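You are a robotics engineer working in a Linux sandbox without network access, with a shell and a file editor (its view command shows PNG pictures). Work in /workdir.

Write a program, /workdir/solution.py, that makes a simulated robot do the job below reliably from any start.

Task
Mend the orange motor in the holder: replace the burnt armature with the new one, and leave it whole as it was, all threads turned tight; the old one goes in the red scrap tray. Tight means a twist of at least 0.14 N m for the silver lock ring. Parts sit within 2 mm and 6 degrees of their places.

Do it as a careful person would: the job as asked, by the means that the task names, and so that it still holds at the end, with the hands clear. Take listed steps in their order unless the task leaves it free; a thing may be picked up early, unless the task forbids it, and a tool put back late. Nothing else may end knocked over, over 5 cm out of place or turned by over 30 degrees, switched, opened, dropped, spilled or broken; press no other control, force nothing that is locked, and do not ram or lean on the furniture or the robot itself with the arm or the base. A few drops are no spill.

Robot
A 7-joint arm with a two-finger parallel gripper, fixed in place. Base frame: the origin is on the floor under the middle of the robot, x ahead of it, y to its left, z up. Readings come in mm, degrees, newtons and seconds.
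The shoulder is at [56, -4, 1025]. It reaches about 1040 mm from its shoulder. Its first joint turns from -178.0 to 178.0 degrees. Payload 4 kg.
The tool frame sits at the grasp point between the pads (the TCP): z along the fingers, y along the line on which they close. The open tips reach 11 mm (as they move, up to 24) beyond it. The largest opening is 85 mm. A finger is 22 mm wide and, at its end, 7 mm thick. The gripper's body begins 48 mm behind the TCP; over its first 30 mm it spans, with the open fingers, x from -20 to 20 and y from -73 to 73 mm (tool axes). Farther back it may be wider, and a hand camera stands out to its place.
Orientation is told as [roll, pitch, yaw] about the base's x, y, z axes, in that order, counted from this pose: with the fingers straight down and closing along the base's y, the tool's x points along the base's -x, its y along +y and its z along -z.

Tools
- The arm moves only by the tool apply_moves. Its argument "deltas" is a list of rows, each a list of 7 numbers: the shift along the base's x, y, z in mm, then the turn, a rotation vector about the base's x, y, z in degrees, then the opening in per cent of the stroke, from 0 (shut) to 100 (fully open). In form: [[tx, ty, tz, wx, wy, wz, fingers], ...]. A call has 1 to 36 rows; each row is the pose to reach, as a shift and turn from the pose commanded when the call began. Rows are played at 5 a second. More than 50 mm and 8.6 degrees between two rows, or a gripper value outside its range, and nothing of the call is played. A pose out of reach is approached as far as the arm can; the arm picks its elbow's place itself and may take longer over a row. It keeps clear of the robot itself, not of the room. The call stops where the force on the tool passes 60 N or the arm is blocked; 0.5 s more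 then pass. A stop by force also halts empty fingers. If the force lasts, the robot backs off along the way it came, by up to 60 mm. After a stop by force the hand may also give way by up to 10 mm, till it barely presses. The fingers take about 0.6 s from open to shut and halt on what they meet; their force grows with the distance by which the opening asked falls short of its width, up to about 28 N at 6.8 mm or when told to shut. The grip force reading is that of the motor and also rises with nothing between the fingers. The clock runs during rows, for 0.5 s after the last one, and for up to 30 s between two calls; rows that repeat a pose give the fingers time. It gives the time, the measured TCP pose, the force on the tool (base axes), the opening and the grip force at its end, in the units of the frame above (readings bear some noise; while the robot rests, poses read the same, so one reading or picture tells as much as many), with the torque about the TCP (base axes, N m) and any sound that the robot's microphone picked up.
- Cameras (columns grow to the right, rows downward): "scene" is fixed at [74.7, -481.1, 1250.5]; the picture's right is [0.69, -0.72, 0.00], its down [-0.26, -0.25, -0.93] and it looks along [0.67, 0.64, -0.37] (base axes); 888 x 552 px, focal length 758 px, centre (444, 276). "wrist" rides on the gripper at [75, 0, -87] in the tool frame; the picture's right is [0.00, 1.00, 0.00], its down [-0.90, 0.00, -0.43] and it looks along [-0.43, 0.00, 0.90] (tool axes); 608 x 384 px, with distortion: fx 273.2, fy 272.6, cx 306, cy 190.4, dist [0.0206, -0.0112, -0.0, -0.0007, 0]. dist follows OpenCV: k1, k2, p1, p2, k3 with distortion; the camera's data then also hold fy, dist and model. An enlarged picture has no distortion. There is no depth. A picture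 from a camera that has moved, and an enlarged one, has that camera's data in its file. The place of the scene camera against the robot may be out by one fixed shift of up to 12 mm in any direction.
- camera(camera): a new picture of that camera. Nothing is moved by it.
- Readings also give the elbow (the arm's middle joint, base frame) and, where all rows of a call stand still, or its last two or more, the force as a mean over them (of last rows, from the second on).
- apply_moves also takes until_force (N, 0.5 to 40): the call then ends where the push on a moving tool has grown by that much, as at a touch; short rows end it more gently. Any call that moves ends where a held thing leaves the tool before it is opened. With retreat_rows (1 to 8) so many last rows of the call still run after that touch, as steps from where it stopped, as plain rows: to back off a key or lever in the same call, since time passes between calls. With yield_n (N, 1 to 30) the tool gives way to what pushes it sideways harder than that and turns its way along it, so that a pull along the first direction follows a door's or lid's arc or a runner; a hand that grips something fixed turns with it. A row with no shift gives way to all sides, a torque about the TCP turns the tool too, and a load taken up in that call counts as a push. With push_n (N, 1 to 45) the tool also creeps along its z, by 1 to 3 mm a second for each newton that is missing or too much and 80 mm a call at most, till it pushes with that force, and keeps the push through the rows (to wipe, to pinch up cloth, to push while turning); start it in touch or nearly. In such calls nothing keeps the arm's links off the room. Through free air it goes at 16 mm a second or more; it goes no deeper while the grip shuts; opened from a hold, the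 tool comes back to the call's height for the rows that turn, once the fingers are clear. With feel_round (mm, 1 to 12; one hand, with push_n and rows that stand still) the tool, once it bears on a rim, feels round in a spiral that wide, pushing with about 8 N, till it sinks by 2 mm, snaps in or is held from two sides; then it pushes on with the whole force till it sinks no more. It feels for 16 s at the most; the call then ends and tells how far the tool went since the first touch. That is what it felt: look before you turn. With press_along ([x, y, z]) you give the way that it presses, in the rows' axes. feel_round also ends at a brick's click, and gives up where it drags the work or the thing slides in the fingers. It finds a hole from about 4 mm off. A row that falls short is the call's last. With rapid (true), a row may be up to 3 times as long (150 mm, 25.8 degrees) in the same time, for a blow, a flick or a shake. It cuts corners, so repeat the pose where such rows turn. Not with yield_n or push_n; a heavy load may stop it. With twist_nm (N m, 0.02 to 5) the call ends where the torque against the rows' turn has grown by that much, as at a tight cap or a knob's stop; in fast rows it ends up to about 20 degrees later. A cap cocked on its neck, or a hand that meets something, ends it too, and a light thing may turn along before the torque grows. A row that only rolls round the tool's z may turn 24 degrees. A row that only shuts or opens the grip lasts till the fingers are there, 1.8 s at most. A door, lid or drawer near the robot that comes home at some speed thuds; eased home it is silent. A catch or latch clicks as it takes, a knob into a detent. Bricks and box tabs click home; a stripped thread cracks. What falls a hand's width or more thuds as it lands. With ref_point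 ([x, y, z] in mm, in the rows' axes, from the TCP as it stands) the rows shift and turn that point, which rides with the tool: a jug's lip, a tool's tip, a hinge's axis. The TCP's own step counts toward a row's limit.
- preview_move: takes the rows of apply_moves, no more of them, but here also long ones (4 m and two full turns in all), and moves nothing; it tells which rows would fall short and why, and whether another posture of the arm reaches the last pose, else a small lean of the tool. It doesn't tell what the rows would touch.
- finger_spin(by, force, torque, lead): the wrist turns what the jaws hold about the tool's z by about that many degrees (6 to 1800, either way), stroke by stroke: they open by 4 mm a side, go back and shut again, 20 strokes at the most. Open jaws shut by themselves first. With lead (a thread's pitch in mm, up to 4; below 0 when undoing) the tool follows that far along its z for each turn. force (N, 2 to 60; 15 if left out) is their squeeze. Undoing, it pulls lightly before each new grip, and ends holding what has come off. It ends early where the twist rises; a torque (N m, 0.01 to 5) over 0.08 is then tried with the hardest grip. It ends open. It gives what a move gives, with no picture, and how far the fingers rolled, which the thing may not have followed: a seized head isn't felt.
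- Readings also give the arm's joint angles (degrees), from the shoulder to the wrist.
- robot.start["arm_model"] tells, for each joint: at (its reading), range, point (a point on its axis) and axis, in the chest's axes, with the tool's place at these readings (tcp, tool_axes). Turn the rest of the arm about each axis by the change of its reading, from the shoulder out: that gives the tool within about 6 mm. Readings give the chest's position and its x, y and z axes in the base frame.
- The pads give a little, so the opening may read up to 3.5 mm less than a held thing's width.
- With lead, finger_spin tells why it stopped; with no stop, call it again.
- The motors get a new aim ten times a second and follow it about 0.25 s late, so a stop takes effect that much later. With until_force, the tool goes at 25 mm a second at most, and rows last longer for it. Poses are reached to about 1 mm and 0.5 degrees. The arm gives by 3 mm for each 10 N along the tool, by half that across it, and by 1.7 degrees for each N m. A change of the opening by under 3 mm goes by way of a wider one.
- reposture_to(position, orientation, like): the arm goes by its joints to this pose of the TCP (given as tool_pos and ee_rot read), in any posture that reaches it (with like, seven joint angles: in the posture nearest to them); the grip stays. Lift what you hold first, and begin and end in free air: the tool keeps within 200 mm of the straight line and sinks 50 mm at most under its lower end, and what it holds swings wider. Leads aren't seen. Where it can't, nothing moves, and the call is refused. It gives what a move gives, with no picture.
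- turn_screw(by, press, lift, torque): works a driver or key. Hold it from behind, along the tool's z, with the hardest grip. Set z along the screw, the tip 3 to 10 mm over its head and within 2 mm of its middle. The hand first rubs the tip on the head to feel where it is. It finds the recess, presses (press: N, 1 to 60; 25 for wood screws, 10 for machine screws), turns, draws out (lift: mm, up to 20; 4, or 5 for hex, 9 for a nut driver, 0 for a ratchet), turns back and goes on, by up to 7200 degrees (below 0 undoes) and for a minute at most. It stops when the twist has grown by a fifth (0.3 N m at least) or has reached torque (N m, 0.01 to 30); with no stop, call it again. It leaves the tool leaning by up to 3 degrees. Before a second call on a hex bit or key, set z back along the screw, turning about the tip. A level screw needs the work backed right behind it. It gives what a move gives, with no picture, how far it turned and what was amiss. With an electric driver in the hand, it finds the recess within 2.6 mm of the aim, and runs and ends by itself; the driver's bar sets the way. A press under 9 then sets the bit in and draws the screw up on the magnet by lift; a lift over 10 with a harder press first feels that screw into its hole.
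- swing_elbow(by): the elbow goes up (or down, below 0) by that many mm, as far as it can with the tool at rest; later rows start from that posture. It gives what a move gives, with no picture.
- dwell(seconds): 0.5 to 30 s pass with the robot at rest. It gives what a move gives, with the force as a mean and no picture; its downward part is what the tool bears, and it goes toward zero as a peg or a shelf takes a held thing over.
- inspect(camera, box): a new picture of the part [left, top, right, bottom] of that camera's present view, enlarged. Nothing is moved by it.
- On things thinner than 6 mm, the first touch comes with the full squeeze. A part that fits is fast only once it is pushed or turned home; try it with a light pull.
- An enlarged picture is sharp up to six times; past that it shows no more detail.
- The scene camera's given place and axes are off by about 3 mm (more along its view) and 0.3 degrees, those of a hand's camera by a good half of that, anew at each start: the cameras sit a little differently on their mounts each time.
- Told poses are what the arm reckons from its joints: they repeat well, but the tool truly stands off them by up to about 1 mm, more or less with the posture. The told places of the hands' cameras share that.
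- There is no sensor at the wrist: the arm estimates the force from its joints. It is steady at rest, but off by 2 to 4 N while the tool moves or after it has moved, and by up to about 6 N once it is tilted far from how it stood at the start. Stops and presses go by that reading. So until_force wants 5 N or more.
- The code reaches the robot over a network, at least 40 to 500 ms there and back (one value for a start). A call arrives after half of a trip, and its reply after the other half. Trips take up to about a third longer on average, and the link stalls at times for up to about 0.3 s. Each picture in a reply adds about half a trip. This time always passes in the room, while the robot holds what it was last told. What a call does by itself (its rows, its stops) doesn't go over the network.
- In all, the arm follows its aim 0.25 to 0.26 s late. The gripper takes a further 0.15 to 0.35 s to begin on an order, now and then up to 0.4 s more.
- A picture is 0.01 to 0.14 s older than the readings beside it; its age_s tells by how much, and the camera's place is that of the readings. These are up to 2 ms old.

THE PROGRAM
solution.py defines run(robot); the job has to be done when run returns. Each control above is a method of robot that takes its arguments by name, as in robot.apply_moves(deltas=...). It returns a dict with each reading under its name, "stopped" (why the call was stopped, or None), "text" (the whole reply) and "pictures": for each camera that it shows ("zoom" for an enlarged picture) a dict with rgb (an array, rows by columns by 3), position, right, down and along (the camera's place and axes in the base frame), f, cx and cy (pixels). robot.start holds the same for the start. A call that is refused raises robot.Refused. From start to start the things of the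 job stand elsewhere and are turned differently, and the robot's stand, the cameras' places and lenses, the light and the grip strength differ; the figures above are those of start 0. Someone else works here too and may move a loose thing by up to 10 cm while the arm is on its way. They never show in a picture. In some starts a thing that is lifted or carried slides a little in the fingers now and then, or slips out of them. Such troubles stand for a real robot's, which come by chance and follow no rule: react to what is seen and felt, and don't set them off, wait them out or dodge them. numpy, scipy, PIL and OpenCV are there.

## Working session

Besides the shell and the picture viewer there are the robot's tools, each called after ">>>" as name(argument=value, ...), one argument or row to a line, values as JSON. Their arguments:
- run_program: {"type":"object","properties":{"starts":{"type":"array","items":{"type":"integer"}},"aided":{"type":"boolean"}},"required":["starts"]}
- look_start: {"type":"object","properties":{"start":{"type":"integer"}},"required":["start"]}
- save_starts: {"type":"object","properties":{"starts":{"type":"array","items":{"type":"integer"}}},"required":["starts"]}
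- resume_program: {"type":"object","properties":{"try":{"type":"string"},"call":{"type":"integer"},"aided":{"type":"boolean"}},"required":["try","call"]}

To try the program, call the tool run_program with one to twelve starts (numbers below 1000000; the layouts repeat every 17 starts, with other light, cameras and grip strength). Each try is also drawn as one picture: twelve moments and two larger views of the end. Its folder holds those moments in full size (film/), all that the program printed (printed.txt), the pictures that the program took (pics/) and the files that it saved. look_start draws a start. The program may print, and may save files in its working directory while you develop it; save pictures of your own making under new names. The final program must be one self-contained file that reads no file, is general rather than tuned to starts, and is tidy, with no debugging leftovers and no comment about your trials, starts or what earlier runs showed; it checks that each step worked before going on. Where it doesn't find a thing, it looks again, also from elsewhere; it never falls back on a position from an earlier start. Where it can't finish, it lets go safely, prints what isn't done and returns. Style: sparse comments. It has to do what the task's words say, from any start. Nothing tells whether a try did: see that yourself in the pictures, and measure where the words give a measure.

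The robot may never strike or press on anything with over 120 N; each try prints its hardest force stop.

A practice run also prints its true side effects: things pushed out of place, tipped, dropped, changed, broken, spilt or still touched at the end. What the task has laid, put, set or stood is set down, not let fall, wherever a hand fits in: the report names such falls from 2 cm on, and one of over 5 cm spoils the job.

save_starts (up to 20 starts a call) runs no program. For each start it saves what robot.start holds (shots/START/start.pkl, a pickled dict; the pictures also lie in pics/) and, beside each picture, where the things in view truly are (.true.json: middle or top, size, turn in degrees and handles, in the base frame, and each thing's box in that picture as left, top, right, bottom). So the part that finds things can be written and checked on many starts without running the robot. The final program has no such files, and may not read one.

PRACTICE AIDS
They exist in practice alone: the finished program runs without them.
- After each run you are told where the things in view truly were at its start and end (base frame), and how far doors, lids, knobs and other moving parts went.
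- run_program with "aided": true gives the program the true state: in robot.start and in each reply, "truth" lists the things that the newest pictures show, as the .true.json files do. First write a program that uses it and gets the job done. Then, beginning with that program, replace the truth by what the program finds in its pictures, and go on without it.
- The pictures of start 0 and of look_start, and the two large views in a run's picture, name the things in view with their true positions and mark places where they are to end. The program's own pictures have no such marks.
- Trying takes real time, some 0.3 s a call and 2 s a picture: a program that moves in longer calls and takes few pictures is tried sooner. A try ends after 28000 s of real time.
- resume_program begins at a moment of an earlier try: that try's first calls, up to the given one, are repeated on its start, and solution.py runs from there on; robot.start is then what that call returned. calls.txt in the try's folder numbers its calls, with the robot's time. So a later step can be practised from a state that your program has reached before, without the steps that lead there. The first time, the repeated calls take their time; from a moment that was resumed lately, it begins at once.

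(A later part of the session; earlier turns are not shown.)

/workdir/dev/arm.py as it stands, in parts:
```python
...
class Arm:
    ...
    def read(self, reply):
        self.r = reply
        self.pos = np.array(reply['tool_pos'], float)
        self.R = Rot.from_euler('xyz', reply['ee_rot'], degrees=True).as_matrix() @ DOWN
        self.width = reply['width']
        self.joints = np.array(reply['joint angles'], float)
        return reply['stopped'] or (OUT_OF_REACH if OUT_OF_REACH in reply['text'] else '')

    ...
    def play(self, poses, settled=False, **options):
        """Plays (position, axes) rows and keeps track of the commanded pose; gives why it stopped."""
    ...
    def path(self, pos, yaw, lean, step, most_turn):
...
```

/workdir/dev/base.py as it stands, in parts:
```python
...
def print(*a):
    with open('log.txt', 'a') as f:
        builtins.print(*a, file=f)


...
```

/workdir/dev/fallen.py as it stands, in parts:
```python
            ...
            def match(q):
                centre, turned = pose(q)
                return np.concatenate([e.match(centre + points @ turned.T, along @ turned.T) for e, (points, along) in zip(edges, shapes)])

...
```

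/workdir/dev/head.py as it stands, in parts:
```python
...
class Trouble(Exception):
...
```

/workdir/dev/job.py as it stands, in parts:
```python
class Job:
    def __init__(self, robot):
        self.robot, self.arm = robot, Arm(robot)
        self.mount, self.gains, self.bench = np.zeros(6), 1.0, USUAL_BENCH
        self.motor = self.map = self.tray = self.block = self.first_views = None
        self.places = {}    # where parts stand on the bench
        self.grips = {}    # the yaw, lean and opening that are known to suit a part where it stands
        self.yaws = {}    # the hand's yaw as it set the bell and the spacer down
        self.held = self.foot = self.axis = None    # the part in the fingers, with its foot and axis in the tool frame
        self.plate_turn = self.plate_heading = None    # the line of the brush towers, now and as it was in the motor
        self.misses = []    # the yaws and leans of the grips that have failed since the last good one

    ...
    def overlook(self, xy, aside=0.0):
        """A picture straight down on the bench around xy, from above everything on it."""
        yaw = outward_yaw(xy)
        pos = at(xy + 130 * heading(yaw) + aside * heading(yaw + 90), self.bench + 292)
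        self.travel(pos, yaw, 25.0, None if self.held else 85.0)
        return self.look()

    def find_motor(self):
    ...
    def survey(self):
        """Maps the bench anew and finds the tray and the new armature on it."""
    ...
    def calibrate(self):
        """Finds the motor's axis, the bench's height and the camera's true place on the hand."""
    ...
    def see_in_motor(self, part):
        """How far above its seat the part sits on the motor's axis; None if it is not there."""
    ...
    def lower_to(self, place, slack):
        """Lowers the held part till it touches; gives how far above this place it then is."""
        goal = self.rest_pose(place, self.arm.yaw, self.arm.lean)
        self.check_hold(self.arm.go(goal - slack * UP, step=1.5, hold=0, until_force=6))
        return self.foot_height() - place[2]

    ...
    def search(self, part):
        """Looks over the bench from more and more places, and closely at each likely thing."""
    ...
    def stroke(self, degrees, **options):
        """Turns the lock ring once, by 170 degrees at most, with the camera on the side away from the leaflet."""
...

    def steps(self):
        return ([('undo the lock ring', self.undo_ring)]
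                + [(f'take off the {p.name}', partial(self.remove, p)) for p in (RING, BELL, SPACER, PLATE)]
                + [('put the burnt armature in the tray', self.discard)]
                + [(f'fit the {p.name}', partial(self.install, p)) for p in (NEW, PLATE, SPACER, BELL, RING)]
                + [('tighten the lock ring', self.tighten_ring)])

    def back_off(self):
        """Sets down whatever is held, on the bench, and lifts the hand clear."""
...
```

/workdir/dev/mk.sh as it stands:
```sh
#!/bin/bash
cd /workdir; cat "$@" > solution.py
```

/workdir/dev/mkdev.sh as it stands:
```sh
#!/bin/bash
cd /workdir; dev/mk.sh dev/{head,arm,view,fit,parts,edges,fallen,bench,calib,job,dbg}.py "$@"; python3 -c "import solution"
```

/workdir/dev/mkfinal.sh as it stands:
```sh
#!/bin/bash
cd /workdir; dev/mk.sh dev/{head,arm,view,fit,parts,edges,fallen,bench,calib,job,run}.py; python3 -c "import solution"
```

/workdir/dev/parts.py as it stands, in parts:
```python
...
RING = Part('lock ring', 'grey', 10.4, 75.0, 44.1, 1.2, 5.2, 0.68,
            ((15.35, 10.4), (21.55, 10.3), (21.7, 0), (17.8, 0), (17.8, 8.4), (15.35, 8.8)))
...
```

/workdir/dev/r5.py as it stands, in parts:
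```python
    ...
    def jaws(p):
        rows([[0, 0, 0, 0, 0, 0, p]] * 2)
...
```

```bash
cd /workdir; cat > /tmp/odd.py <<'E'
import re,os,pickle
for run in sorted(os.listdir('runs')):
    if not re.match(r'0(31|39|40|42|51|53|58)_',run) or not os.path.exists(f'runs/{run}/log.txt'): continue
    L=open(f'runs/{run}/log.txt').read().splitlines()
    S=[i for i,l in enumerate(L) if 'finger_spin' in l and 'tighten' in l]
    if len(S)<7: continue
    c=[float(re.search(r'rolled: (-?[\d.]+)',L[i]).group(1)) for i in S]
    odd=not 120<c[6]<160
    def last(part):
        j=max(i for i,l in enumerate(L[:S[0]]) if 'lower_to<fit_in' in l and f'[{part}]' in l)
        h=re.search(r'HELD [a-z ]+ (\[.*?\]) tilt (\d+)',L[j])
        lo=next(l for l in L[j:] if '> lower_to' in l).split()[-1]
        return f"{lo} Fz{re.search(r'F=.*?, .*?, (.*?)]',L[j]).group(1)} {h.group(1).replace(' ','') if h else ''}"
    pos=re.search(r'pos=(\[.*?\])',L[S[0]-1]).group(1).replace(' ','')
    F=re.search(r'F=(\[.*?\])',L[S[0]]).group(1).replace(' ','')
    print('ODD' if odd else '   ',run[:3],run[9:],int(run[9:])%17,int(c[6]),'| bell',last('end bell').split(' [')[0],'| ring',last('lock ring'),'|',pos,F)
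E
python3 /tmp/odd.py | sort -r | awk '/^ODD/||NR%2==0' | cut -c1-150
```

```text
ODD 058 505 12 68 | bell -0.0 Fz1.0 | ring -0.78 Fz1.3 [-0.5,-0.3,17.1] | [630.1,4.1,857.8] [-0.4,-0.4,0.6]
ODD 058 504 11 69 | bell 0.29 Fz5.2 | ring -0.51 Fz3.8 [0.0,-0.9,17.4] | [680.0,3.5,858.3] [-0.2,0.3,3.0]
ODD 058 503 10 77 | bell 0.26 Fz1.3 | ring -0.8 Fz1.6 [-0.9,0.2,18.2] | [378.7,-442.5,858.7] [0.7,0.0,0.4]
ODD 053 14 14 170 | bell 0.19 Fz1.1 | ring -0.5 Fz0.6 [-1.3,0.4,17.7] | [581.0,5.6,858.5] [1.3,-0.1,0.1]
ODD 040 148 12 96 | bell 0.1 Fz0.9 | ring 0.48 Fz1.3 [-0.5,-0.5,17.6] | [630.5,4.8,857.8] [-0.3,0.3,-0.4]
ODD 040 145 9 76 | bell -0.27 Fz1.0 | ring -1.11 Fz1.6 [-0.1,-0.1,17.5] | [629.5,5.9,858.0] [0.2,1.3,-0.4]
ODD 031 50 16 170 | bell -0.01 Fz-0.8 | ring -0.28 Fz1.5 [0.3,0.9,17.0] | [629.8,6.0,856.5] [-1.1,-4.3,0.7]
ODD 031 49 15 61 | bell 0.25 Fz4.9 | ring -1.51 Fz3.0 [0.4,0.0,20.5] | [729.5,104.9,856.2] [0.5,0.9,1.0]
ODD 031 39 5 75 | bell -0.43 Fz1.7 | ring -1.37 Fz1.2 [-0.3,0.3,17.7] | [580.3,55.1,856.9] [1.6,-0.2,0.3]
ODD 031 38 4 69 | bell 0.19 Fz1.8 | ring -0.73 Fz4.3 [0.6,-0.3,18.6] | [518.9,-441.4,857.2] [0.0,0.9,-0.2]
    058 501 8 146 | bell -0.16 Fz0.1 | ring -0.41 Fz1.8 [-0.2,0.6,16.9] | [629.6,6.5,858.5] [0.0,-0.4,-1.5]
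    058 121 2 135 | bell 3.55 Fz0.0 | ring -0.14 Fz0.1 [-0.1,0.3,17.8] | [579.2,105.6,858.1] [-0.7,-0.3,0.2]
    053 246 8 135 | bell -0.19 Fz1.3 | ring -0.2 Fz2.7 [-0.1,0.3,18.0] | [630.5,4.8,858.4] [-0.2,2.2,0.2]
    053 134 15 135 | bell 0.27 Fz-0.8 | ring 0.6 Fz-1.2 [0.5,1.4,20.0] | [728.8,106.9,858.4] [-0.3,-1.0,-2.6]
    051 340 0 135 | bell -0.31 Fz3.5 | ring -1.46 Fz3.5 [0.2,-0.2,18.2] | [731.0,105.3,858.5] [-0.7,-0.5,2.0]
    051 323 0 135 | bell 0.2 Fz3.7 | ring 0.12 Fz0.1 [0.8,0.1,17.9] | [729.2,104.9,858.1] [1.2,-1.6,0.5]
    051 321 15 136 | bell 0.04 Fz4.8 | ring 0.18 Fz0.6 [-1.0,0.6,17.8] | [729.7,105.3,858.7] [-0.4,0.9,-0.9]
    042 168 15 135 | bell -0.0 Fz4.0 | ring -0.17 Fz1.4 [0.2,0.8,17.5] | [729.8,105.1,858.1] [-0.5,-1.1,0.6]
    042 163 10 135 | bell 0.21 Fz0.9 | ring -0.32 Fz0.6 [-1.6,0.1,17.8] | [378.2,-441.8,858.3] [-1.2,1.7,-0.1]
    042 160 7 135 | bell 0.2 Fz2.7 | ring 0.09 Fz0.5 [-0.1,0.0,17.8] | [679.5,105.2,857.7] [-1.1,-1.8,0.3]
    042 158 5 146 | bell 0.12 Fz2.1 | ring 0.27 Fz1.3 [0.5,0.3,17.6] | [578.9,55.2,858.2] [0.3,1.1,1.4]
    042 156 3 135 | bell -0.07 Fz0.3 | ring -0.01 Fz0.6 [-0.0,-0.5,17.8] | [630.2,5.3,858.3] [1.2,0.9,0.7]
    042 154 1 136 | bell -0.41 Fz5.1 | ring -2.17 Fz0.2 [-0.9,0.3,18.1] | [580.7,5.6,858.5] [1.0,2.4,0.6]
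    040 153 0 145 | bell -0.09 Fz1.7 | ring 0.23 Fz1.7 [-1.1,-0.0,21.6] | [731.6,105.2,859.3] [0.3,0.6,-0.1]
    040 151 15 135 | bell 0.16 Fz0.5 | ring -0.53 Fz3.9 [-0.1,-0.1,17.5] | [729.8,105.4,858.4] [-0.1,-1.5,-2.4]
    040 149 13 135 | bell 0.26 Fz5.4 | ring 0.03 Fz-0.2 [0.2,-0.6,20.8] | [546.7,483.9,858.5] [0.0,0.3,-0.7]
    040 146 10 135 | bell -0.27 Fz0.5 | ring -0.02 Fz0.3 [-0.5,0.2,17.4] | [378.8,-441.7,857.9] [-0.2,0.3,-1.7]
    040 143 7 135 | bell -0.13 Fz2.4 | ring -1.27 Fz2.0 [-0.6,0.0,17.1] | [680.1,105.9,858.6] [1.2,-0.5,2.2]
    039 141 5 135 | bell -0.01 Fz1.9 | ring -0.34 Fz0.3 [-1.7,-0.3,18.2] | [581.3,55.6,859.1] [1.0,-2.0,1.7]
    039 139 3 135 | bell 0.08 Fz1.3 | ring -0.05 Fz1.5 [-0.2,-0.4,17.6] | [630.2,3.7,858.7] [-0.7,-0.8,0.4]
    039 137 1 144 | bell -0.34 Fz1.3 | ring 0.14 Fz1.8 [-0.4,0.5,18.2] | [580.0,4.5,857.9] [-0.5,-0.1,0.0]
    039 135 16 136 | bell -0.19 Fz2.7 | ring -0.2 Fz1.9 [-0.3,-0.5,16.9] | [629.6,4.8,856.7] [0.2,0.1,0.7]
    039 133 14 135 | bell -0.36 Fz0.3 | ring 0.21 Fz0.8 [-1.3,0.0,18.1] | [580.5,4.7,858.0] [-0.7,-0.9,-0.4]
    039 131 12 135 | bell 0.03 Fz0.0 | ring -0.04 Fz-0.7 [0.4,0.6,17.7] | [629.4,5.7,858.4] [-2.6,-1.4,-1.4]
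    031 47 13 136 | bell 0.14 Fz4.3 | ring 0.28 Fz-0.9 [-1.7,0.5,18.7] | [548.5,484.8,857.2] [-1.1,0.4,-0.6]
    031 45 11 135 | bell -0.55 Fz0.8 | ring -0.38 Fz4.4 [-0.3,0.8,18.2] | [680.9,6.1,856.7] [0.9,-1.2,-1.2]
    031 43 9 136 | bell -0.21 Fz0.2 | ring -1.55 Fz0.1 [0.6,0.3,16.7] | [630.3,4.4,856.5] [-0.8,2.1,-2.2]
    031 37 3 135 | bell -0.31 Fz0.7 | ring -1.24 Fz2.0 [0.1,1.0,16.9] | [629.9,6.3,856.0] [0.2,1.0,0.0]
```

```bash
cd /workdir; grep -n "def lower_to" -A24 dev/job.py; grep -n "def fit_in" -A34 dev/job.py; grep -n "def install" -A32 dev/job.py; grep -n "def let_go" -A14 dev/job.py; grep -n "    def move" -A26 dev/job.py; sed -n 81,106p dev/arm.py; sed -n 808,830p dev/job.py; grep -n "def run" -A22 solution.py
```

```text
438:    def lower_to(self, place, slack):
439-        """Lowers the held part till it touches; gives how far above this place it then is."""
440-        goal = self.rest_pose(place, self.arm.yaw, self.arm.lean)
441-        self.check_hold(self.arm.go(goal - slack * UP, step=1.5, hold=0, until_force=6))
442-        return self.foot_height() - place[2]
443-
444-    def roll_over(self):
445-        """With a flat part's rim on the bench, draws the hand round that point so that the part turns in the fingers toward its foot."""
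446-        arm, radius = self.arm, self.held.radius
447-        axis = arm.R @ self.axis
448-        away, first = -1.2 * at(heading(bearing(axis)), 0), np.arcsin(axis[2])
449-        arc = [radius * (away * (np.sin(a) - np.sin(first)) + UP * (np.cos(a) - np.cos(first))) for a in np.linspace(first, 0.7, 16)]
450-        arm.play([(arm.aim + shift - 1.5 * UP, arm.aim_R) for shift in arc])
451-
452-    def let_go(self):
453-        part, self.held = self.held, None
454-        self.arm.jaws(self.arm.width + 14)
455-        self.move(self.arm.aim + UP * (part.height - part.tips + 12), step=6.0, hold=3)
456-
457-    def park(self):
458-        """Sets the held part down on a bare place, as upright as the hand can lean; gives that place."""
459-        part = self.held
460-        for _ in range(3):
461-            wanted = resting_lean(part, self.axis)
462-            size = part.height / 2 if part in ROTORS else part.radius + 8 * (abs(wanted) > 25)
511:    def fit_in(self):
512-        """Lowers the held part on to its seat, shifting it a little where it catches; parks it if it will not go."""
513-        part = self.held
514-        seat = at(self.motor, self.bench + part.seat + THREAD * (part is RING))
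515-        yaw, lean = self.fitting_yaw(seat), standing_lean(self.axis)
516-        if yaw is None:
517-            return self.park()
518-        self.travel(at(self.rest_pose(seat, yaw, lean), self.carry_height()), yaw, lean)
519-        if not self.see_held(0.3) and part is not NEW:
520-            return self.park()
521-        start = self.bench + (CAN_RIM if part is NEW else SHAFT_TOP) + 4 - seat[2]
522-        for nudge in [(0, 0)] * 2 + [r * heading(yaw + a) for r in (0.9, 1.8, 3.0)[:2 + (part is NEW)] for a in (0, 180, 90, 270)]:
523-            place, lean = seat + at(nudge, 0), standing_lean(self.axis)
524-            self.move(self.rest_pose(place, yaw, lean) + start * UP, lean=lean, step=4.0, hold=3)
525-            high = self.lower_to(place, 4)
526-            if high > 1.5 and self.see_held(0.0):
527-                high = self.foot_height() - seat[2]
528-            if high < (4 if part is NEW else 1.8):
529-                return self.let_go()
530-            start = high + 3
531-            self.move(self.arm.aim + 3 * UP, step=1.5, hold=0)
532-        self.rise(4.0)
533-        self.park()
534-
535-    def scrap(self):
536-        """Lays the held armature down in the tray, leaning so that it tips over as its end touches."""
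537-        for _ in range(3):
538-            if self.tray:
539-                pos, yaw, lean, under = self.choose_tray_pose()
540-                self.travel(at(pos, self.carry_height()), yaw, 0.0)
541-                view = self.look()
542-                if np.mean(coloured(view.sample(view.project(under)), 'red')) > 0.5:
543-                    self.move(at(pos, self.carry_height()), yaw, lean)
544-                    self.move(pos + 50 * UP, step=14.0)
545-                    stopped = self.arm.go(pos, step=2.5, hold=0, until_force=6)
739:    def install(self, part):
740-        rise = None
741-        for _ in range(2 * TRIES):
742-            try:
743-                if rise is not None:
744-                    self.take_from_motor(part, rise)
745-                else:
746-                    if part not in self.places:
747-                        self.recover(part)
748-                    if not self.held:
749-                        self.take_from_bench(part)
750-                    if not self.held:
751-                        continue
752-                if self.held:
753-                    self.fit_in()
754-            except Slipped:
755-                pass
756-            rise = None if part in self.places else self.see_in_motor(part)
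757-            if rise is not None and rise < 2.2 + 1.2 * THREAD * (part is RING):
758-                return
759-        raise Trouble(f'the {part.name} cannot be fitted')
760-
761-    def tighten_ring(self):
762-        """Turns the ring till it stops at twice the twist asked for, and stops there again."""
763-        stops = 0
764-        for _ in range(16):
765-            tight = 'torque' in self.stroke(60 if stops else 170, torque=0.3)
766-            stops += tight
767-            if stops > 1 and tight and abs(self.arm.r['fingers rolled']) < 15:
768-                break
769-        self.arm.grip = 80.0
770-        self.rise(6.0)
771-        rise = self.see_in_motor(RING)
452:    def let_go(self):
453-        part, self.held = self.held, None
454-        self.arm.jaws(self.arm.width + 14)
455-        self.move(self.arm.aim + UP * (part.height - part.tips + 12), step=6.0, hold=3)
456-
457-    def park(self):
458-        """Sets the held part down on a bare place, as upright as the hand can lean; gives that place."""
459-        part = self.held
460-        for _ in range(3):
461-            wanted = resting_lean(part, self.axis)
462-            size = part.height / 2 if part in ROTORS else part.radius + 8 * (abs(wanted) > 25)
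463-            xy, yaw, lean = self.free_spot(size, partial(self.rest_pose, np.zeros(3)), wanted, self.arm.width + 18)
464-            place, turn, grip = at(xy, self.bench), wrap(yaw - self.arm.yaw), (yaw, lean, part.width + 16)
465-            self.travel(at(self.rest_pose(place, yaw, lean), self.carry_height()), yaw, lean)
466-            if part is PLATE:
186:    def move(self, pos, yaw=None, lean=None, **options):
187-        stopped = self.arm.go(pos, yaw, lean, **options)
188-        self.check_hold(stopped)
189-        if LOST in stopped:
190-            # The fingers are known to be empty, so this stop tells of an earlier slip.
191-            stopped = self.arm.go(pos, yaw, lean, **options)
192-        if stopped and np.linalg.norm(self.arm.pos - pos) > (20 if stopped == OUT_OF_REACH else 4):
193-            raise Trouble(f'the arm was stopped on its way ({stopped})')
194-
195-    def check_hold(self, stopped=''):
196-        if self.held and (LOST in stopped or self.arm.width < 2.2):
197-            self.held = None
198-            raise Slipped
199-
200-    def rise(self, step=12.0, **options):
201-        if self.arm.aim[2] < self.carry_height() - 1:
202-            self.move(at(self.arm.aim, self.carry_height()), step=step, hold=0, **options)
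203-
204-    def detour(self, goal, yaw, lean, opening):
205-        """A place to go by and turn at, where the straight way passes too near the leaflet."""
206-        arm, s = self.arm, np.linspace(0, 1, 24)
207-        turn = arm.turn_to(yaw, goal)
208-        hands = np.array([hand_outline(opening) @ posture(arm.yaw + turn * k, arm.lean + (lean - arm.lean) * k).T for k in s])
209-
210-        def room(a, b, hand):
211-            return self.map.leaflet_room((a + (b - a) * s[:, None])[:, None] + hand).min()
212-
    def rows(self, poses):
        rows, last = [], np.zeros(3)
        for pos, R in poses:
            turn = Rot.from_matrix(R @ self.aim_R.T).as_rotvec(degrees=True)
            last = turn * (1 - 360 / np.linalg.norm(turn)) if np.linalg.norm(turn - last) > 180 else turn
            rows.append([*map(float, pos - self.aim), *map(float, last), float(self.grip)])
        return rows

    def play(self, poses, settled=False, **options):
        """Plays (position, axes) rows and keeps track of the commanded pose; gives why it stopped."""
        stopped = self.read(self.robot.apply_moves(deltas=self.rows(poses), **options))
        way = poses[-1][0] - self.aim
        if "row's line" in stopped and np.linalg.norm(way) > 1 and np.allclose(poses[-1][1], self.aim_R, atol=0.02):
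            self.aim = self.aim + way * (way @ (self.pos - self.aim)) / (way @ way)
        elif stopped:
            self.forget_aim()
        else:
            self.aim, self.aim_R = poses[-1][0].copy(), poses[-1][1].copy()
            if settled:
                # The joints stick a little, so the commanded pose is averaged from many readings.
                self.samples = 1 if np.linalg.norm(self.pos - self.aim) > 2.5 else min(self.samples + 1, 8)
                self.aim += (self.pos - self.aim) / self.samples
                self.aim_R = Rot.from_rotvec(Rot.from_matrix(self.R @ self.aim_R.T).as_rotvec() / self.samples).as_matrix() @ self.aim_R
        return stopped

    def turn_to(self, yaw, pos):
        arm.go(at(arm.aim, max(arm.aim[2], self.bench + 170)), step=10.0)
1563:def run(robot):
1564-    job = Job(robot)
1565-    todo = job.steps()
1566-    try:
1567-        job.mend(todo)
1568-    except Exception as trouble:
1569-        print(f'Stopped: {trouble}. Not done: {", ".join(name for name, _ in todo) or "nothing"}.')
1570-        with suppress(robot.Refused):
1571-            job.back_off()
```

```bash
cd /workdir; cp dev/job.py dev/job_059.py; python3 - <<'E'
s=open('dev/job.py').read()
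a=s.index("    def tighten_ring(self):"); b=s.index("    def steps(self):")
s=s[:a]+'''    def screw_home(self, stops):
        """Turns the ring till it has stopped twice at double the twist asked for; gives the number of stops."""
        for _ in range(16):
            tight = 'torque' in self.stroke(60 if stops else 170, torque=0.3)
            stops += tight
            if stops > 1 and tight and abs(self.arm.r['fingers rolled']) < 15:
                break
        return stops

    def feel_twist(self):
        """The twist that the ring holds, from the wrist's torque as the ring is eased back and forth a little."""
        arm, axes, torques = self.arm, self.arm.aim_R, []
        backs = [0] + [4, 8, 12, 8] * 3 + [4]
        arm.jaws(0.0)
        for back in backs[1:]:
            arm.play([(arm.aim, Rot.from_euler('z', back, degrees=True).as_matrix() @ axes)] * 2)
            torques.append(arm.r['wrist_torque'][2])
        arm.jaws(RING.width + 20)
        torques, homeward = np.array(torques), np.diff(backs) < 0
        return (torques[homeward].mean() - torques[~homeward].mean()) / 2

    def tighten_ring(self):
        stops = self.screw_home(0)
        self.twist = self.feel_twist()
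        self.screw_home(1)
        self.arm.grip = 80.0
        self.rise(6.0)
        rise = self.see_in_motor(RING)
        if not stops or rise is None or rise > 2.2:
            raise Trouble('the lock ring does not turn tight')

    def work(self, todo):
        """Works through the steps, striking each off the list as it is done; one that fails is begun once more."""
        while todo:
            _, step = todo[0]
            try:
                step()
            except Trouble:
                self.back_off()
                self.survey()
                step()
            todo.pop(0)

    def mend(self, todo):
        """A ring that comes to a dead stop without clamping is taken off and started on its thread anew."""
        ring_steps = todo[:2] + todo[-2:]
        self.find_motor()
        self.survey()
        self.calibrate()
        self.work(todo)
        for _ in range(3):
            if self.twist < CLAMPED:
                print('The lock ring does not clamp; fitting it again.')
                todo += ring_steps
                self.work(todo)
        self.overlook(self.motor)
        if self.twist < CLAMPED:
            print('Not done: the lock ring is screwed home but is not tight.')
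        else:
            print(f'Done. Eased back a little, the lock ring still held {self.twist:.2f} N m; it was then turned home again.')

'''+s[b:]
s=s.replace("""        self.misses = []    # the yaws""","""        self.twist = 0.0    # what the lock ring was felt to hold
        self.misses = []    # the yaws""")
s=s.replace("""            high = self.lower_to(place, 4)
            if high > 1.5""","""            high = self.lower_to(place, -0.5 if part is RING else 4)    # the ring is not pressed on to its thread
            if high > 1.5""")
open('dev/job.py','w').write(s)
E
grep -n "^THREAD\|^PITCH\|THREAD, \|PITCH, \|^TRIES\|USUAL_BENCH =" dev/{head,arm,parts,job,bench}.py; diff dev/job_059.py dev/job.py | grep -c '^>'
cat > dev/r6.py <<'E'


def dev_main(job, todo):
    job.find_motor()
    job.survey()
    job.motor = np.array(TRUTH['lock ring']['centre'][:2])
    for tag, act in (('tight', lambda: job.stroke(60, torque=0.3)), ('loose', lambda: (job.screw_home(1), job.stroke(-170), job.stroke(20)))):
        act()
        y = TRUTH['lock ring']['yaw']
        log('== twist', tag, job.feel_twist(), y, TRUTH['lock ring']['yaw'])
    raise BaseException('over')
E
```

```text
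dev/head.py:21:USUAL_BENCH = 760.0
dev/head.py:26:THREAD, PITCH = 3.2, 1.0  # the lock ring's travel, in all and for one turn
dev/head.py:28:TRIES = 4
dev/job.py:685:        return self.arm.spin(by=degrees, force=40, lead=PITCH if degrees > 0 else -PITCH, **options)
40
```

```bash
cd /workdir; sed -i '26a CLAMPED = 0.09  # N m; a tight ring holds more than this when eased back, a loose one next to nothing' dev/head.py; sed -n 18,34p dev/head.py; bash dev/mkdev.sh dev/r6.py; grep -c CLAMPED solution.py
```

```text
EYE = np.array([75.0, 0.0, -87.0])
EYE_AXES = np.array([[0.0, 1.0, 0.0], [-0.9026, 0.0, -0.4304], [-0.4304, 0.0, 0.9026]])
ABOVE_FINGERS = 225  # rows of the hand camera's picture that open fingers leave free
USUAL_BENCH = 760.0
WOOD = np.array([170.0, 140.0, 105.0])

# Heights above the bench, in mm.
CAN_RIM, BUSH_TOP, SHAFT_TOP, BLOCK_FOOT, TRAY_FLOOR, TRAY_RIM = 80.0, 102.5, 105.3, 6.0, 4.0, 24.0
THREAD, PITCH = 3.2, 1.0  # the lock ring's travel, in all and for one turn
CLAMPED = 0.09  # N m; a tight ring holds more than this when eased back, a loose one next to nothing
TRAY_SIZE = (135.0, 100.0)
TRIES = 4
OUT_OF_REACH, LOST = 'out of reach', 'left the tool'


class Trouble(Exception):
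    pass
3
```

>>> run_program(
  starts=[12,11,4],
  aided=true,
)

```text
start 12: the program crashed; ended at 109 s after 50 calls; force stops 0; side effects: none; picture: runs/063_start12/film.png
truly, at the start (base frame, mm): new armature middle [571.0, -64.0, 802.0], turned -123.0 degrees; blue end bell middle [630.0, 5.0, 851.0], turned -90.0 degrees; silver lock ring middle [630.0, 5.0, 840.0], turned -90.0 degrees; red scrap tray top [610.0, -230.0, 764.0], turned -93.0 degrees; beech block middle [571.0, -64.0, 770.0], turned -115.0 degrees; red scrap tray middle [610.0, -230.0, 772.0], turned -93.0 degrees; insulating tape middle [795.0, -90.0, 769.0], turned 90.0 degrees
truly, at the end (base frame, mm): new armature middle [571.0, -64.0, 802.0], turned -123.0 degrees; blue end bell middle [630.0, 5.0, 851.0], turned -90.0 degrees; silver lock ring middle [630.0, 5.0, 841.0], turned 67.0 degrees; burnt armature middle [630.0, 5.0, 829.0], turned -90.0 degrees; red scrap tray top [610.0, -230.0, 764.0], turned -93.0 degrees; beech block middle [571.0, -64.0, 770.0], turned -115.0 degrees; insulating tape middle [795.0, -90.0, 769.0], turned 90.0 degrees; red scrap tray middle [610.0, -230.0, 772.0], turned -93.0 degrees; servo extension lead middle [909.0, 123.0, 761.0]; flat parts box lid middle [943.0, -66.0, 773.0], turned to -0.0 degrees (shut 0.0, open 170.0); flat parts box middle [943.0, -66.0, 765.0], turned 114.0 degrees; corner zip bag middle [895.0, 185.0, 761.0], turned 90.0 degrees; fan bag middle [943.0, -15.0, 762.0], turned 90.0 degrees; silver can motor middle [947.0, 80.0, 767.0], turned -10.0 degrees; purple speed controller middle [956.0, 34.0, 765.0], turned 62.0 degrees; silver hex driver middle [924.0, -126.0, 763.0],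 turned 90.0 degrees
truly, parts that move: flat parts box lid turns from 0 (shut) to 170 (open) degrees: -0 at the start, -0 to -0 on the way, -0 at the end
Traceback (most recent call last):
  File "solution.py", line 1719, in run
    globals().get('dev_main', Job.mend)(job, todo)
    ~~~~~~~~~~~~~~~~~~~~~~~~~~~~~~~~~~~^^^^^^^^^^^
  File "solution.py", line 1741, in dev_main
    raise BaseException('over')
BaseException: over

start 11: the program crashed; ended at 111 s after 50 calls; force stops 0; side effects: none; picture: runs/063_start11/film.png
truly, at the start (base frame, mm): new armature middle [731.0, -75.0, 802.0], turned -83.0 degrees; blue end bell middle [680.0, 5.0, 851.0], turned -90.0 degrees; silver lock ring middle [680.0, 5.0, 840.0], turned -90.0 degrees; red scrap tray top [660.0, -230.0, 764.0], turned -93.0 degrees; beech block middle [731.0, -75.0, 770.0], turned -75.0 degrees
truly, at the end (base frame, mm): new armature middle [731.0, -75.0, 802.0], turned -83.0 degrees; blue end bell middle [680.0, 5.0, 851.0], turned -90.0 degrees; silver lock ring middle [680.0, 5.0, 841.0], turned 67.0 degrees; burnt armature middle [680.0, 5.0, 829.0], turned -90.0 degrees; red scrap tray top [660.0, -230.0, 764.0], turned -93.0 degrees; beech block middle [731.0, -75.0, 770.0], turned -75.0 degrees; insulating tape middle [845.0, -90.0, 769.0], turned 90.0 degrees; red scrap tray middle [660.0, -230.0, 772.0], turned -93.0 degrees; servo extension lead middle [959.0, 123.0, 761.0]; flat parts box lid middle [993.0, -66.0, 773.0], turned to -0.0 degrees (shut 0.0, open 170.0); flat parts box middle [993.0, -66.0, 765.0], turned 114.0 degrees; corner zip bag middle [945.0, 185.0, 761.0], turned 90.0 degrees; fan bag middle [993.0, -15.0, 762.0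], turned 90.0 degrees; silver can motor middle [997.0, 80.0, 767.0], turned -10.0 degrees; purple speed controller middle [1006.0, 34.0, 765.0], turned 62.0 degrees; silver hex driver middle [974.0, -126.0, 763.0], turned 90.0 degrees
truly, parts that move: flat parts box lid turns from 0 (shut) to 170 (open) degrees: -0 at the start, -0 to -0 on the way, -0 at the end
Traceback (most recent call last):
  File "solution.py", line 1719, in run
    globals().get('dev_main', Job.mend)(job, todo)
    ~~~~~~~~~~~~~~~~~~~~~~~~~~~~~~~~~~~^^^^^^^^^^^
  File "solution.py", line 1741, in dev_main
    raise BaseException('over')
BaseException: over

start 4: the program crashed; ended at 113 s after 50 calls; force stops 0; side effects: none; picture: runs/063_start4/film.png
truly, at the start (base frame, mm): new armature middle [594.0, -496.0, 802.0], turned -116.0 degrees; blue end bell middle [520.0, -442.0, 851.0], turned -135.0 degrees; silver lock ring middle [520.0, -442.0, 840.0], turned -135.0 degrees; red scrap tray top [339.0, -594.0, 764.0], turned -138.0 degrees
truly, at the end (base frame, mm): new armature middle [594.0, -496.0, 802.0], turned -116.0 degrees; blue end bell middle [520.0, -442.0, 851.0], turned -135.0 degrees; silver lock ring middle [520.0, -442.0, 841.0], turned 22.0 degrees; burnt armature middle [520.0, -442.0, 829.0], turned -135.0 degrees; red scrap tray top [339.0, -594.0, 764.0], turned -138.0 degrees; beech block middle [594.0, -496.0, 770.0], turned -108.0 degrees; insulating tape middle [569.0, -626.0, 769.0], turned 45.0 degrees; red scrap tray middle [339.0, -594.0, 772.0], turned -138.0 degrees; servo extension lead middle [800.0, -556.0, 761.0]; motor leaflet middle [752.0, -213.0, 893.0], turned -138.0 degrees; flat parts box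 lid middle [690.0, -714.0, 773.0], turned to -0.0 degrees (shut 0.0, open 170.0); flat parts box middle [690.0, -714.0, 765.0], turned 69.0 degrees; corner zip bag middle [834.0, -502.0, 761.0], turned 45.0 degrees; fan bag middle [726.0, -678.0, 762.0], turned 45.0 degrees; silver can motor middle [797.0, -613.0, 767.0], turned -55.0 degrees; purple speed controller middle [771.0, -652.0, 765.0], turned 17.0 degrees
truly, parts that move: flat parts box lid turns from 0 (shut) to 170 (open) degrees: -0 at the start, -0 to -0 on the way, -0 at the end
Traceback (most recent call last):
  File "solution.py", line 1719, in run
    globals().get('dev_main', Job.mend)(job, todo)
    ~~~~~~~~~~~~~~~~~~~~~~~~~~~~~~~~~~~^^^^^^^^^^^
  File "solution.py", line 1741, in dev_main
    raise BaseException('over')
BaseException: over
```

```bash
cd /workdir; bash dev/mkfinal.sh; md5sum solution.py; for s in 12 11 4; do grep -h "== twist\|FAILED\|finger_spin" runs/063_start$s/log.txt | sed -e 's/ pos=.* !!//' | cut -c1-170; echo; done
```

```text
b062fa107527f24c4678c59936fd11e5  solution.py
14 t=37.5 finger_spin stroke [None] fingers rolled: 2.0 | strokes: 2 | stopped: the twist at the wrist rose to the torque asked for
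== twist tight 0.2 -89.0 -85.0
31 t=68.5 finger_spin stroke<screw_home [None] fingers rolled: 2.0 | strokes: 2 | stopped: the twist at the wrist rose to the torque asked for
33 t=85.7 finger_spin stroke [None] fingers rolled: -170.0 | strokes: 2
35 t=92.4 finger_spin stroke [None] fingers rolled: 20.0 | strokes: 1
== twist loose -0.02 62.0 67.0

14 t=37.7 finger_spin stroke [None] fingers rolled: 1.0 | strokes: 2 | stopped: the twist at the wrist rose to the torque asked for
== twist tight 0.15 -88.0 -84.0
31 t=69.5 finger_spin stroke<screw_home [None] fingers rolled: 2.0 | strokes: 2 | stopped: the twist at the wrist rose to the torque asked for
33 t=86.8 finger_spin stroke [None] fingers rolled: -170.0 | strokes: 2
35 t=93.6 finger_spin stroke [None] fingers rolled: 20.0 | strokes: 1
== twist loose 0.0 62.0 67.0

14 t=37.9 finger_spin stroke [None] fingers rolled: 2.0 | strokes: 2 | stopped: the twist at the wrist rose to the torque asked for
== twist tight 0.16 -133.0 -128.0
31 t=70.5 finger_spin stroke<screw_home [None] fingers rolled: 2.0 | strokes: 2 | stopped: the twist at the wrist rose to the torque asked for
33 t=87.9 finger_spin stroke [None] fingers rolled: -170.0 | strokes: 2
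35 t=95.1 finger_spin stroke [None] fingers rolled: 20.0 | strokes: 1
== twist loose 0.02 17.0 22.0
```

```bash
cd /workdir; cp solution.py dev/solution_final_064.py; python3 -c "import solution" && diff dev/solution_final_059.py solution.py | grep -c '^[<>]'; grep -c "pickle\|open(" solution.py
```

```text
49
3
```

>>> run_program(
  starts=[430,431,432,433,434,435,436,437,438,439,440,441],
)

```text
start 430: the program ran to its end; ended at 711 s after 301 calls; force stops 0; side effects: none; picture: runs/064_start430/film.png
truly, at the start (base frame, mm): new armature middle [658.0, -47.0, 802.0], turned -81.0 degrees; blue end bell middle [580.0, 55.0, 851.0], turned -90.0 degrees; silver lock ring middle [580.0, 55.0, 840.0], turned -90.0 degrees; red scrap tray top [560.0, -180.0, 764.0], turned -93.0 degrees; motor leaflet middle [583.0, 373.0, 893.0], turned -86.0 degrees
truly, at the end (base frame, mm): new armature middle [580.0, 55.0, 829.0], turned -70.0 degrees; blue end bell middle [580.0, 55.0, 851.0], turned -91.0 degrees; silver lock ring middle [580.0, 55.0, 840.0], turned -101.0 degrees; burnt armature middle [559.0, -177.0, 775.0], turned 179.0 degrees; red scrap tray top [560.0, -180.0, 764.0], turned -93.0 degrees; beech block middle [658.0, -47.0, 770.0], turned -73.0 degrees; red scrap tray middle [560.0, -180.0, 772.0], turned -93.0 degrees; motor leaflet middle [583.0, 373.0, 893.0], turned -86.0 degrees; insulating tape middle [745.0, -40.0, 769.0], turned 90.0 degrees
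truly, parts that move: flat parts box lid turns from 0 (shut) to 170 (open) degrees: -0 at the start, -0 to -0 on the way, -0 at the end
Done. Eased back a little, the lock ring still held 0.27 N m; it was then turned home again.

start 431: the program ran to its end; ended at 732 s after 295 calls; force stops 0; side effects: none; picture: runs/064_start431/film.png
truly, at the start (base frame, mm): new armature middle [631.0, -145.0, 802.0], turned -63.0 degrees; blue end bell middle [630.0, -45.0, 851.0], turned -90.0 degrees; silver lock ring middle [630.0, -45.0, 840.0], turned -90.0 degrees; red scrap tray top [610.0, -280.0, 764.0], turned -93.0 degrees; motor leaflet middle [618.0, 320.0, 893.0], turned -89.0 degrees
truly, at the end (base frame, mm): new armature middle [630.0, -45.0, 829.0], turned -53.0 degrees; blue end bell middle [630.0, -45.0, 851.0], turned -91.0 degrees; silver lock ring middle [630.0, -45.0, 840.0], turned -103.0 degrees; burnt armature middle [608.0, -272.0, 775.0], turned 177.0 degrees; red scrap tray top [610.0, -281.0, 764.0], turned -93.0 degrees; beech block middle [631.0, -145.0, 770.0], turned -55.0 degrees; red scrap tray middle [610.0, -281.0, 772.0], turned -93.0 degrees; insulating tape middle [795.0, -140.0, 769.0], turned 90.0 degrees; motor leaflet middle [618.0, 320.0, 893.0], turned -89.0 degrees
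truly, parts that move: flat parts box lid turns from 0 (shut) to 170 (open) degrees: -0 at the start, -0 to -0 on the way, -0 at the end
Done. Eased back a little, the lock ring still held 0.15 N m; it was then turned home again.

start 432: the program ran to its end; ended at 754 s after 299 calls; force stops 0; side effects: none; picture: runs/064_start432/film.png
truly, at the start (base frame, mm): new armature middle [748.0, 34.0, 802.0], turned -115.0 degrees; blue end bell middle [680.0, 105.0, 851.0], turned -90.0 degrees; silver lock ring middle [680.0, 105.0, 840.0], turned -90.0 degrees; red scrap tray top [660.0, -130.0, 764.0], turned -93.0 degrees; motor leaflet middle [674.0, 463.0, 893.0], turned -91.0 degrees
truly, at the end (base frame, mm): new armature middle [680.0, 105.0, 829.0], turned -108.0 degrees; blue end bell middle [680.0, 105.0, 851.0], turned -91.0 degrees; silver lock ring middle [680.0, 105.0, 840.0], turned -103.0 degrees; burnt armature middle [661.0, -127.0, 775.0], turned 178.0 degrees; red scrap tray top [660.0, -130.0, 764.0], turned -93.0 degrees; beech block middle [748.0, 34.0, 770.0], turned -107.0 degrees; red scrap tray middle [660.0, -130.0, 772.0], turned -93.0 degrees; insulating tape middle [845.0, 10.0, 769.0], turned 90.0 degrees; motor leaflet middle [674.0, 463.0, 893.0], turned -91.0 degrees
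truly, parts that move: flat parts box lid turns from 0 (shut) to 170 (open) degrees: -0 at the start, -0 to -0 on the way, -0 at the end
Done. Eased back a little, the lock ring still held 0.22 N m; it was then turned home again.

start 433: the program ran to its end; ended at 757 s after 295 calls; force stops 0; side effects: none; picture: runs/064_start433/film.png
truly, at the start (base frame, mm): new armature middle [684.0, -71.0, 802.0], turned -70.0 degrees; blue end bell middle [630.0, 5.0, 851.0], turned -90.0 degrees; silver lock ring middle [630.0, 5.0, 840.0], turned -90.0 degrees; red scrap tray top [610.0, -230.0, 764.0], turned -93.0 degrees; motor leaflet middle [631.0, 336.0, 893.0], turned -91.0 degrees; beech block middle [684.0, -71.0, 770.0], turned -62.0 degrees; red scrap tray middle [610.0, -230.0, 772.0], turned -93.0 degrees; insulating tape middle [795.0, -90.0, 769.0], turned 90.0 degrees
truly, at the end (base frame, mm): new armature middle [630.0, 5.0, 829.0], turned -63.0 degrees; blue end bell middle [630.0, 5.0, 851.0], turned -90.0 degrees; silver lock ring middle [630.0, 5.0, 840.0], turned -100.0 degrees; burnt armature middle [609.0, -220.0, 775.0], turned 175.0 degrees; red scrap tray top [610.0, -230.0, 764.0], turned -93.0 degrees; beech block middle [684.0, -71.0, 770.0], turned -62.0 degrees; red scrap tray middle [610.0, -230.0, 772.0], turned -93.0 degrees; motor leaflet middle [631.0, 336.0, 893.0], turned -91.0 degrees; insulating tape middle [795.0, -90.0, 769.0], turned 90.0 degrees
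truly, parts that move: flat parts box lid turns from 0 (shut) to 170 (open) degrees: -0 at the start, -0 to -0 on the way, -0 at the end
Done. Eased back a little, the lock ring still held 0.21 N m; it was then turned home again.

start 434: the program ran to its end; ended at 807 s after 300 calls; force stops 0; side effects: none; picture: runs/064_start434/film.png
truly, at the start (base frame, mm): new armature middle [711.0, -13.0, 802.0], turned -73.0 degrees; blue end bell middle [630.0, 5.0, 851.0], turned -90.0 degrees; silver lock ring middle [630.0, 5.0, 840.0], turned -90.0 degrees; red scrap tray top [610.0, -230.0, 764.0], turned -93.0 degrees; beech block middle [711.0, -13.0, 770.0], turned -65.0 degrees; red scrap tray middle [610.0, -230.0, 772.0], turned -93.0 degrees
truly, at the end (base frame, mm): new armature middle [630.0, 5.0, 829.0], turned -72.0 degrees; blue end bell middle [630.0, 5.0, 851.0], turned -90.0 degrees; silver lock ring middle [630.0, 5.0, 840.0], turned -108.0 degrees; burnt armature middle [611.0, -227.0, 775.0], turned 176.0 degrees; red scrap tray top [610.0, -230.0, 764.0], turned -93.0 degrees; beech block middle [710.0, -13.0, 770.0], turned -65.0 degrees; red scrap tray middle [610.0, -230.0, 772.0], turned -93.0 degrees; insulating tape middle [795.0, -90.0, 769.0], turned 90.0 degrees
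truly, parts that move: flat parts box lid turns from 0 (shut) to 170 (open) degrees: -0 at the start, -0 to -0 on the way, -0 at the end
Done. Eased back a little, the lock ring still held 0.25 N m; it was then turned home again.

start 435: the program ran to its end; ended at 785 s after 318 calls; force stops 0; side effects: none; picture: runs/064_start435/film.png
truly, at the start (base frame, mm): new armature middle [441.0, -504.0, 802.0], turned -109.0 degrees; blue end bell middle [378.0, -442.0, 851.0], turned -135.0 degrees; silver lock ring middle [378.0, -442.0, 840.0], turned -135.0 degrees; red scrap tray top [198.0, -594.0, 764.0], turned -138.0 degrees
truly, at the end (base frame, mm): new armature middle [378.0, -442.0, 829.0], turned -109.0 degrees; blue end bell middle [378.0, -442.0, 851.0], turned -134.0 degrees; silver lock ring middle [378.0, -442.0, 840.0], turned 73.0 degrees; burnt armature middle [202.0, -590.0, 775.0], turned 130.0 degrees; red scrap tray top [198.0, -594.0, 764.0], turned -138.0 degrees; beech block middle [441.0, -504.0, 770.0], turned -101.0 degrees; red scrap tray middle [198.0, -594.0, 772.0], turned -138.0 degrees; insulating tape middle [428.0, -626.0, 769.0], turned 45.0 degrees; motor leaflet middle [655.0, -164.0, 893.0], turned -135.0 degrees
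truly, parts that move: flat parts box lid turns from 0 (shut) to 170 (open) degrees: -0 at the start, -0 to -0 on the way, -0 at the end
Done. Eased back a little, the lock ring still held 0.20 N m; it was then turned home again.

start 436: the program ran to its end; ended at 826 s after 401 calls; force stops 0; side effects: none; picture: runs/064_start436/film.png
truly, at the start (base frame, mm): new armature middle [731.0, -75.0, 802.0], turned -83.0 degrees; blue end bell middle [680.0, 5.0, 851.0], turned -90.0 degrees; silver lock ring middle [680.0, 5.0, 840.0], turned -90.0 degrees; red scrap tray top [660.0, -230.0, 764.0], turned -93.0 degrees; beech block middle [731.0, -75.0, 770.0], turned -75.0 degrees; red scrap tray middle [660.0, -230.0, 772.0], turned -93.0 degrees
truly, at the end (base frame, mm): new armature middle [680.0, 5.0, 829.0], turned -76.0 degrees; green brush plate middle [625.0, -17.0, 765.0], turned -89.0 degrees; cream shaft spacer middle [620.0, 85.0, 764.0], turned -105.0 degrees; blue end bell middle [630.0, -85.0, 771.0], turned -75.0 degrees; silver lock ring middle [750.0, 76.0, 765.0], turned 14.0 degrees; burnt armature middle [659.0, -225.0, 775.0], turned 179.0 degrees; red scrap tray top [660.0, -231.0, 764.0], turned -93.0 degrees; beech block middle [730.0, -76.0, 770.0], turned -75.0 degrees; red scrap tray middle [660.0, -231.0, 772.0], turned -93.0 degrees; insulating tape middle [845.0, -90.0, 769.0], turned 90.0 degrees; servo extension lead middle [959.0, 123.0, 761.0]; pliers middle [853.0, -298.0, 768.0], turned 94.0 degrees; fan bag middle [993.0, -15.0, 762.0], turned 90.0 degrees; silver hex driver middle [974.0, -126.0, 763.0], turned 90.0 degrees; silver can motor middle [997.0, 80.0, 767.0], turned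 -10.0 degrees; purple speed controller middle [1006.0, 34.0, 765.0], turned 62.0 degrees
truly, parts that move: flat parts box lid turns from 0 (shut) to 170 (open) degrees: -0 at the start, -0 to -0 on the way, -0 at the end
Stopped: the brush plate cannot be fitted. Not done: fit the brush plate, fit the spacer, fit the end bell, fit the lock ring, tighten the lock ring.

start 437: the program ran to its end; ended at 1135 s after 318 calls; force stops 0; side effects: armature new on the floor; picture: runs/064_start437/film.png
truly, at the start (base frame, mm): new armature middle [571.0, -64.0, 802.0], turned -123.0 degrees; blue end bell middle [630.0, 5.0, 851.0], turned -90.0 degrees; silver lock ring middle [630.0, 5.0, 840.0], turned -90.0 degrees; red scrap tray top [610.0, -230.0, 764.0], turned -93.0 degrees; beech block middle [571.0, -64.0, 770.0], turned -115.0 degrees
truly, at the end (base frame, mm): green brush plate middle [550.0, 66.0, 765.0], turned -89.0 degrees; cream shaft spacer middle [630.0, -94.0, 764.0], turned -135.0 degrees; blue end bell middle [720.0, 65.0, 771.0], turned -90.0 degrees; silver lock ring middle [700.0, -64.0, 765.0], turned -17.0 degrees; burnt armature middle [609.0, -208.0, 775.0], turned 177.0 degrees; red scrap tray top [610.0, -230.0, 764.0], turned -93.0 degrees; beech block middle [570.0, -64.0, 770.0], turned -115.0 degrees; insulating tape middle [795.0, -90.0, 769.0], turned 90.0 degrees; red scrap tray middle [610.0, -230.0, 772.0], turned -93.0 degrees; servo extension lead middle [909.0, 123.0, 761.0]; motor leaflet middle [633.0, 366.0, 893.0], turned -91.0 degrees; corner zip bag middle [895.0, 185.0, 761.0], turned 90.0 degrees; silver can motor middle [947.0, 80.0, 767.0], turned -10.0 degrees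; flat parts box lid middle [943.0, -66.0, 773.0], turned to -0.0 degrees (shut 0.0, open 170.0); purple speed controller middle [956.0, 34.0, 765.0], turned 62.0 degrees; fan bag middle [943.0, -15.0, 762.0], turned 90.0 degrees
truly, parts that move: flat parts box lid turns from 0 (shut) to 170 (open) degrees: -0 at the start, -0 to -0 on the way, -0 at the end
Stopped: the new armature is not to be found. Not done: fit the new armature, fit the brush plate, fit the spacer, fit the end bell, fit the lock ring, tighten the lock ring.

start 438: the program ran to its end; ended at 710 s after 293 calls; force stops 0; side effects: none; picture: runs/064_start438/film.png
truly, at the start (base frame, mm): new armature middle [571.0, 348.0, 802.0], turned -76.0 degrees; blue end bell middle [548.0, 484.0, 851.0], turned -45.0 degrees; silver lock ring middle [548.0, 484.0, 840.0], turned -45.0 degrees; red scrap tray top [700.0, 304.0, 764.0], turned -48.0 degrees; motor leaflet middle [308.0, 718.0, 893.0], turned -46.0 degrees
truly, at the end (base frame, mm): new armature middle [548.0, 484.0, 829.0], turned -65.0 degrees; blue end bell middle [548.0, 484.0, 851.0], turned -46.0 degrees; silver lock ring middle [548.0, 484.0, 840.0], turned -54.0 degrees; burnt armature middle [699.0, 307.0, 775.0], turned -136.0 degrees; red scrap tray top [701.0, 304.0, 764.0], turned -48.0 degrees; beech block middle [571.0, 348.0, 770.0], turned -68.0 degrees; red scrap tray middle [701.0, 304.0, 772.0], turned -48.0 degrees; motor leaflet middle [308.0, 718.0, 893.0], turned -46.0 degrees; insulating tape middle [732.0, 534.0, 769.0], turned 135.0 degrees
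truly, parts that move: flat parts box lid turns from 0 (shut) to 170 (open) degrees: -0 at the start, -0 to -0 on the way, -0 at the end
Done. Eased back a little, the lock ring still held 0.15 N m; it was then turned home again.

start 439: the program ran to its end; ended at 748 s after 292 calls; force stops 0; side effects: none; picture: runs/064_start439/film.png
truly, at the start (base frame, mm): new armature middle [663.0, -37.0, 802.0], turned -69.0 degrees; blue end bell middle [580.0, 5.0, 851.0], turned -90.0 degrees; silver lock ring middle [580.0, 5.0, 840.0], turned -90.0 degrees; red scrap tray top [560.0, -230.0, 764.0], turned -93.0 degrees; red scrap tray middle [560.0, -230.0, 772.0], turned -93.0 degrees; beech block middle [663.0, -37.0, 770.0], turned -61.0 degrees
truly, at the end (base frame, mm): new armature middle [580.0, 5.0, 829.0], turned -66.0 degrees; blue end bell middle [580.0, 5.0, 851.0], turned -89.0 degrees; silver lock ring middle [580.0, 5.0, 840.0], turned -99.0 degrees; burnt armature middle [558.0, -226.0, 775.0], turned 176.0 degrees; red scrap tray top [560.0, -230.0, 764.0], turned -93.0 degrees; beech block middle [663.0, -37.0, 770.0], turned -61.0 degrees; red scrap tray middle [560.0, -230.0, 772.0], turned -93.0 degrees; insulating tape middle [745.0, -90.0, 769.0], turned 90.0 degrees; motor leaflet middle [583.0, 373.0, 893.0], turned -93.0 degrees
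truly, parts that move: flat parts box lid turns from 0 (shut) to 170 (open) degrees: -0 at the start, -0 to -0 on the way, -0 at the end
Done. Eased back a little, the lock ring still held 0.14 N m; it was then turned home again.

start 440: the program ran to its end; ended at 804 s after 291 calls; force stops 0; side effects: none; picture: runs/064_start440/film.png
truly, at the start (base frame, mm): new armature middle [778.0, 32.0, 802.0], turned -87.0 degrees; blue end bell middle [730.0, 105.0, 851.0], turned -90.0 degrees; silver lock ring middle [730.0, 105.0, 840.0], turned -90.0 degrees; red scrap tray top [710.0, -130.0, 764.0], turned -93.0 degrees; red scrap tray middle [710.0, -130.0, 772.0], turned -93.0 degrees
truly, at the end (base frame, mm): new armature middle [730.0, 106.0, 829.0], turned -80.0 degrees; blue end bell middle [730.0, 106.0, 851.0], turned -90.0 degrees; silver lock ring middle [730.0, 105.0, 840.0], turned -101.0 degrees; burnt armature middle [710.0, -119.0, 775.0], turned 175.0 degrees; red scrap tray top [710.0, -131.0, 764.0], turned -93.0 degrees; beech block middle [778.0, 32.0, 770.0], turned -79.0 degrees; red scrap tray middle [710.0, -131.0, 772.0], turned -93.0 degrees; insulating tape middle [895.0, 10.0, 769.0], turned 90.0 degrees
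truly, parts that move: flat parts box lid turns from 0 (shut) to 170 (open) degrees: -0 at the start, -0 to -0 on the way, -0 at the end
Done. Eased back a little, the lock ring still held 0.21 N m; it was then turned home again.

start 441: the program ran to its end; ended at 707 s after 304 calls; force stops 0; side effects: none; picture: runs/064_start441/film.png
truly, at the start (base frame, mm): new armature middle [564.0, -52.0, 802.0], turned -86.0 degrees; blue end bell middle [630.0, 5.0, 851.0], turned -90.0 degrees; silver lock ring middle [630.0, 5.0, 840.0], turned -90.0 degrees; red scrap tray top [610.0, -230.0, 764.0], turned -93.0 degrees; motor leaflet middle [622.0, 295.0, 893.0], turned -90.0 degrees
truly, at the end (base frame, mm): new armature middle [630.0, 5.0, 829.0], turned -79.0 degrees; blue end bell middle [630.0, 5.0, 851.0], turned -90.0 degrees; silver lock ring middle [630.0, 5.0, 840.0], turned -113.0 degrees; burnt armature middle [611.0, -237.0, 775.0], turned -2.0 degrees; red scrap tray top [610.0, -229.0, 764.0], turned -93.0 degrees; beech block middle [563.0, -52.0, 770.0], turned -78.0 degrees; motor leaflet middle [622.0, 295.0, 893.0], turned -90.0 degrees; red scrap tray middle [610.0, -229.0, 772.0], turned -93.0 degrees; insulating tape middle [795.0, -90.0, 769.0], turned 90.0 degrees
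truly, parts that move: flat parts box lid turns from 0 (shut) to 170 (open) degrees: -0 at the start, -0 to -0 on the way, -0 at the end
Done. Eased back a little, the lock ring still held 0.14 N m; it was then turned home again.
```

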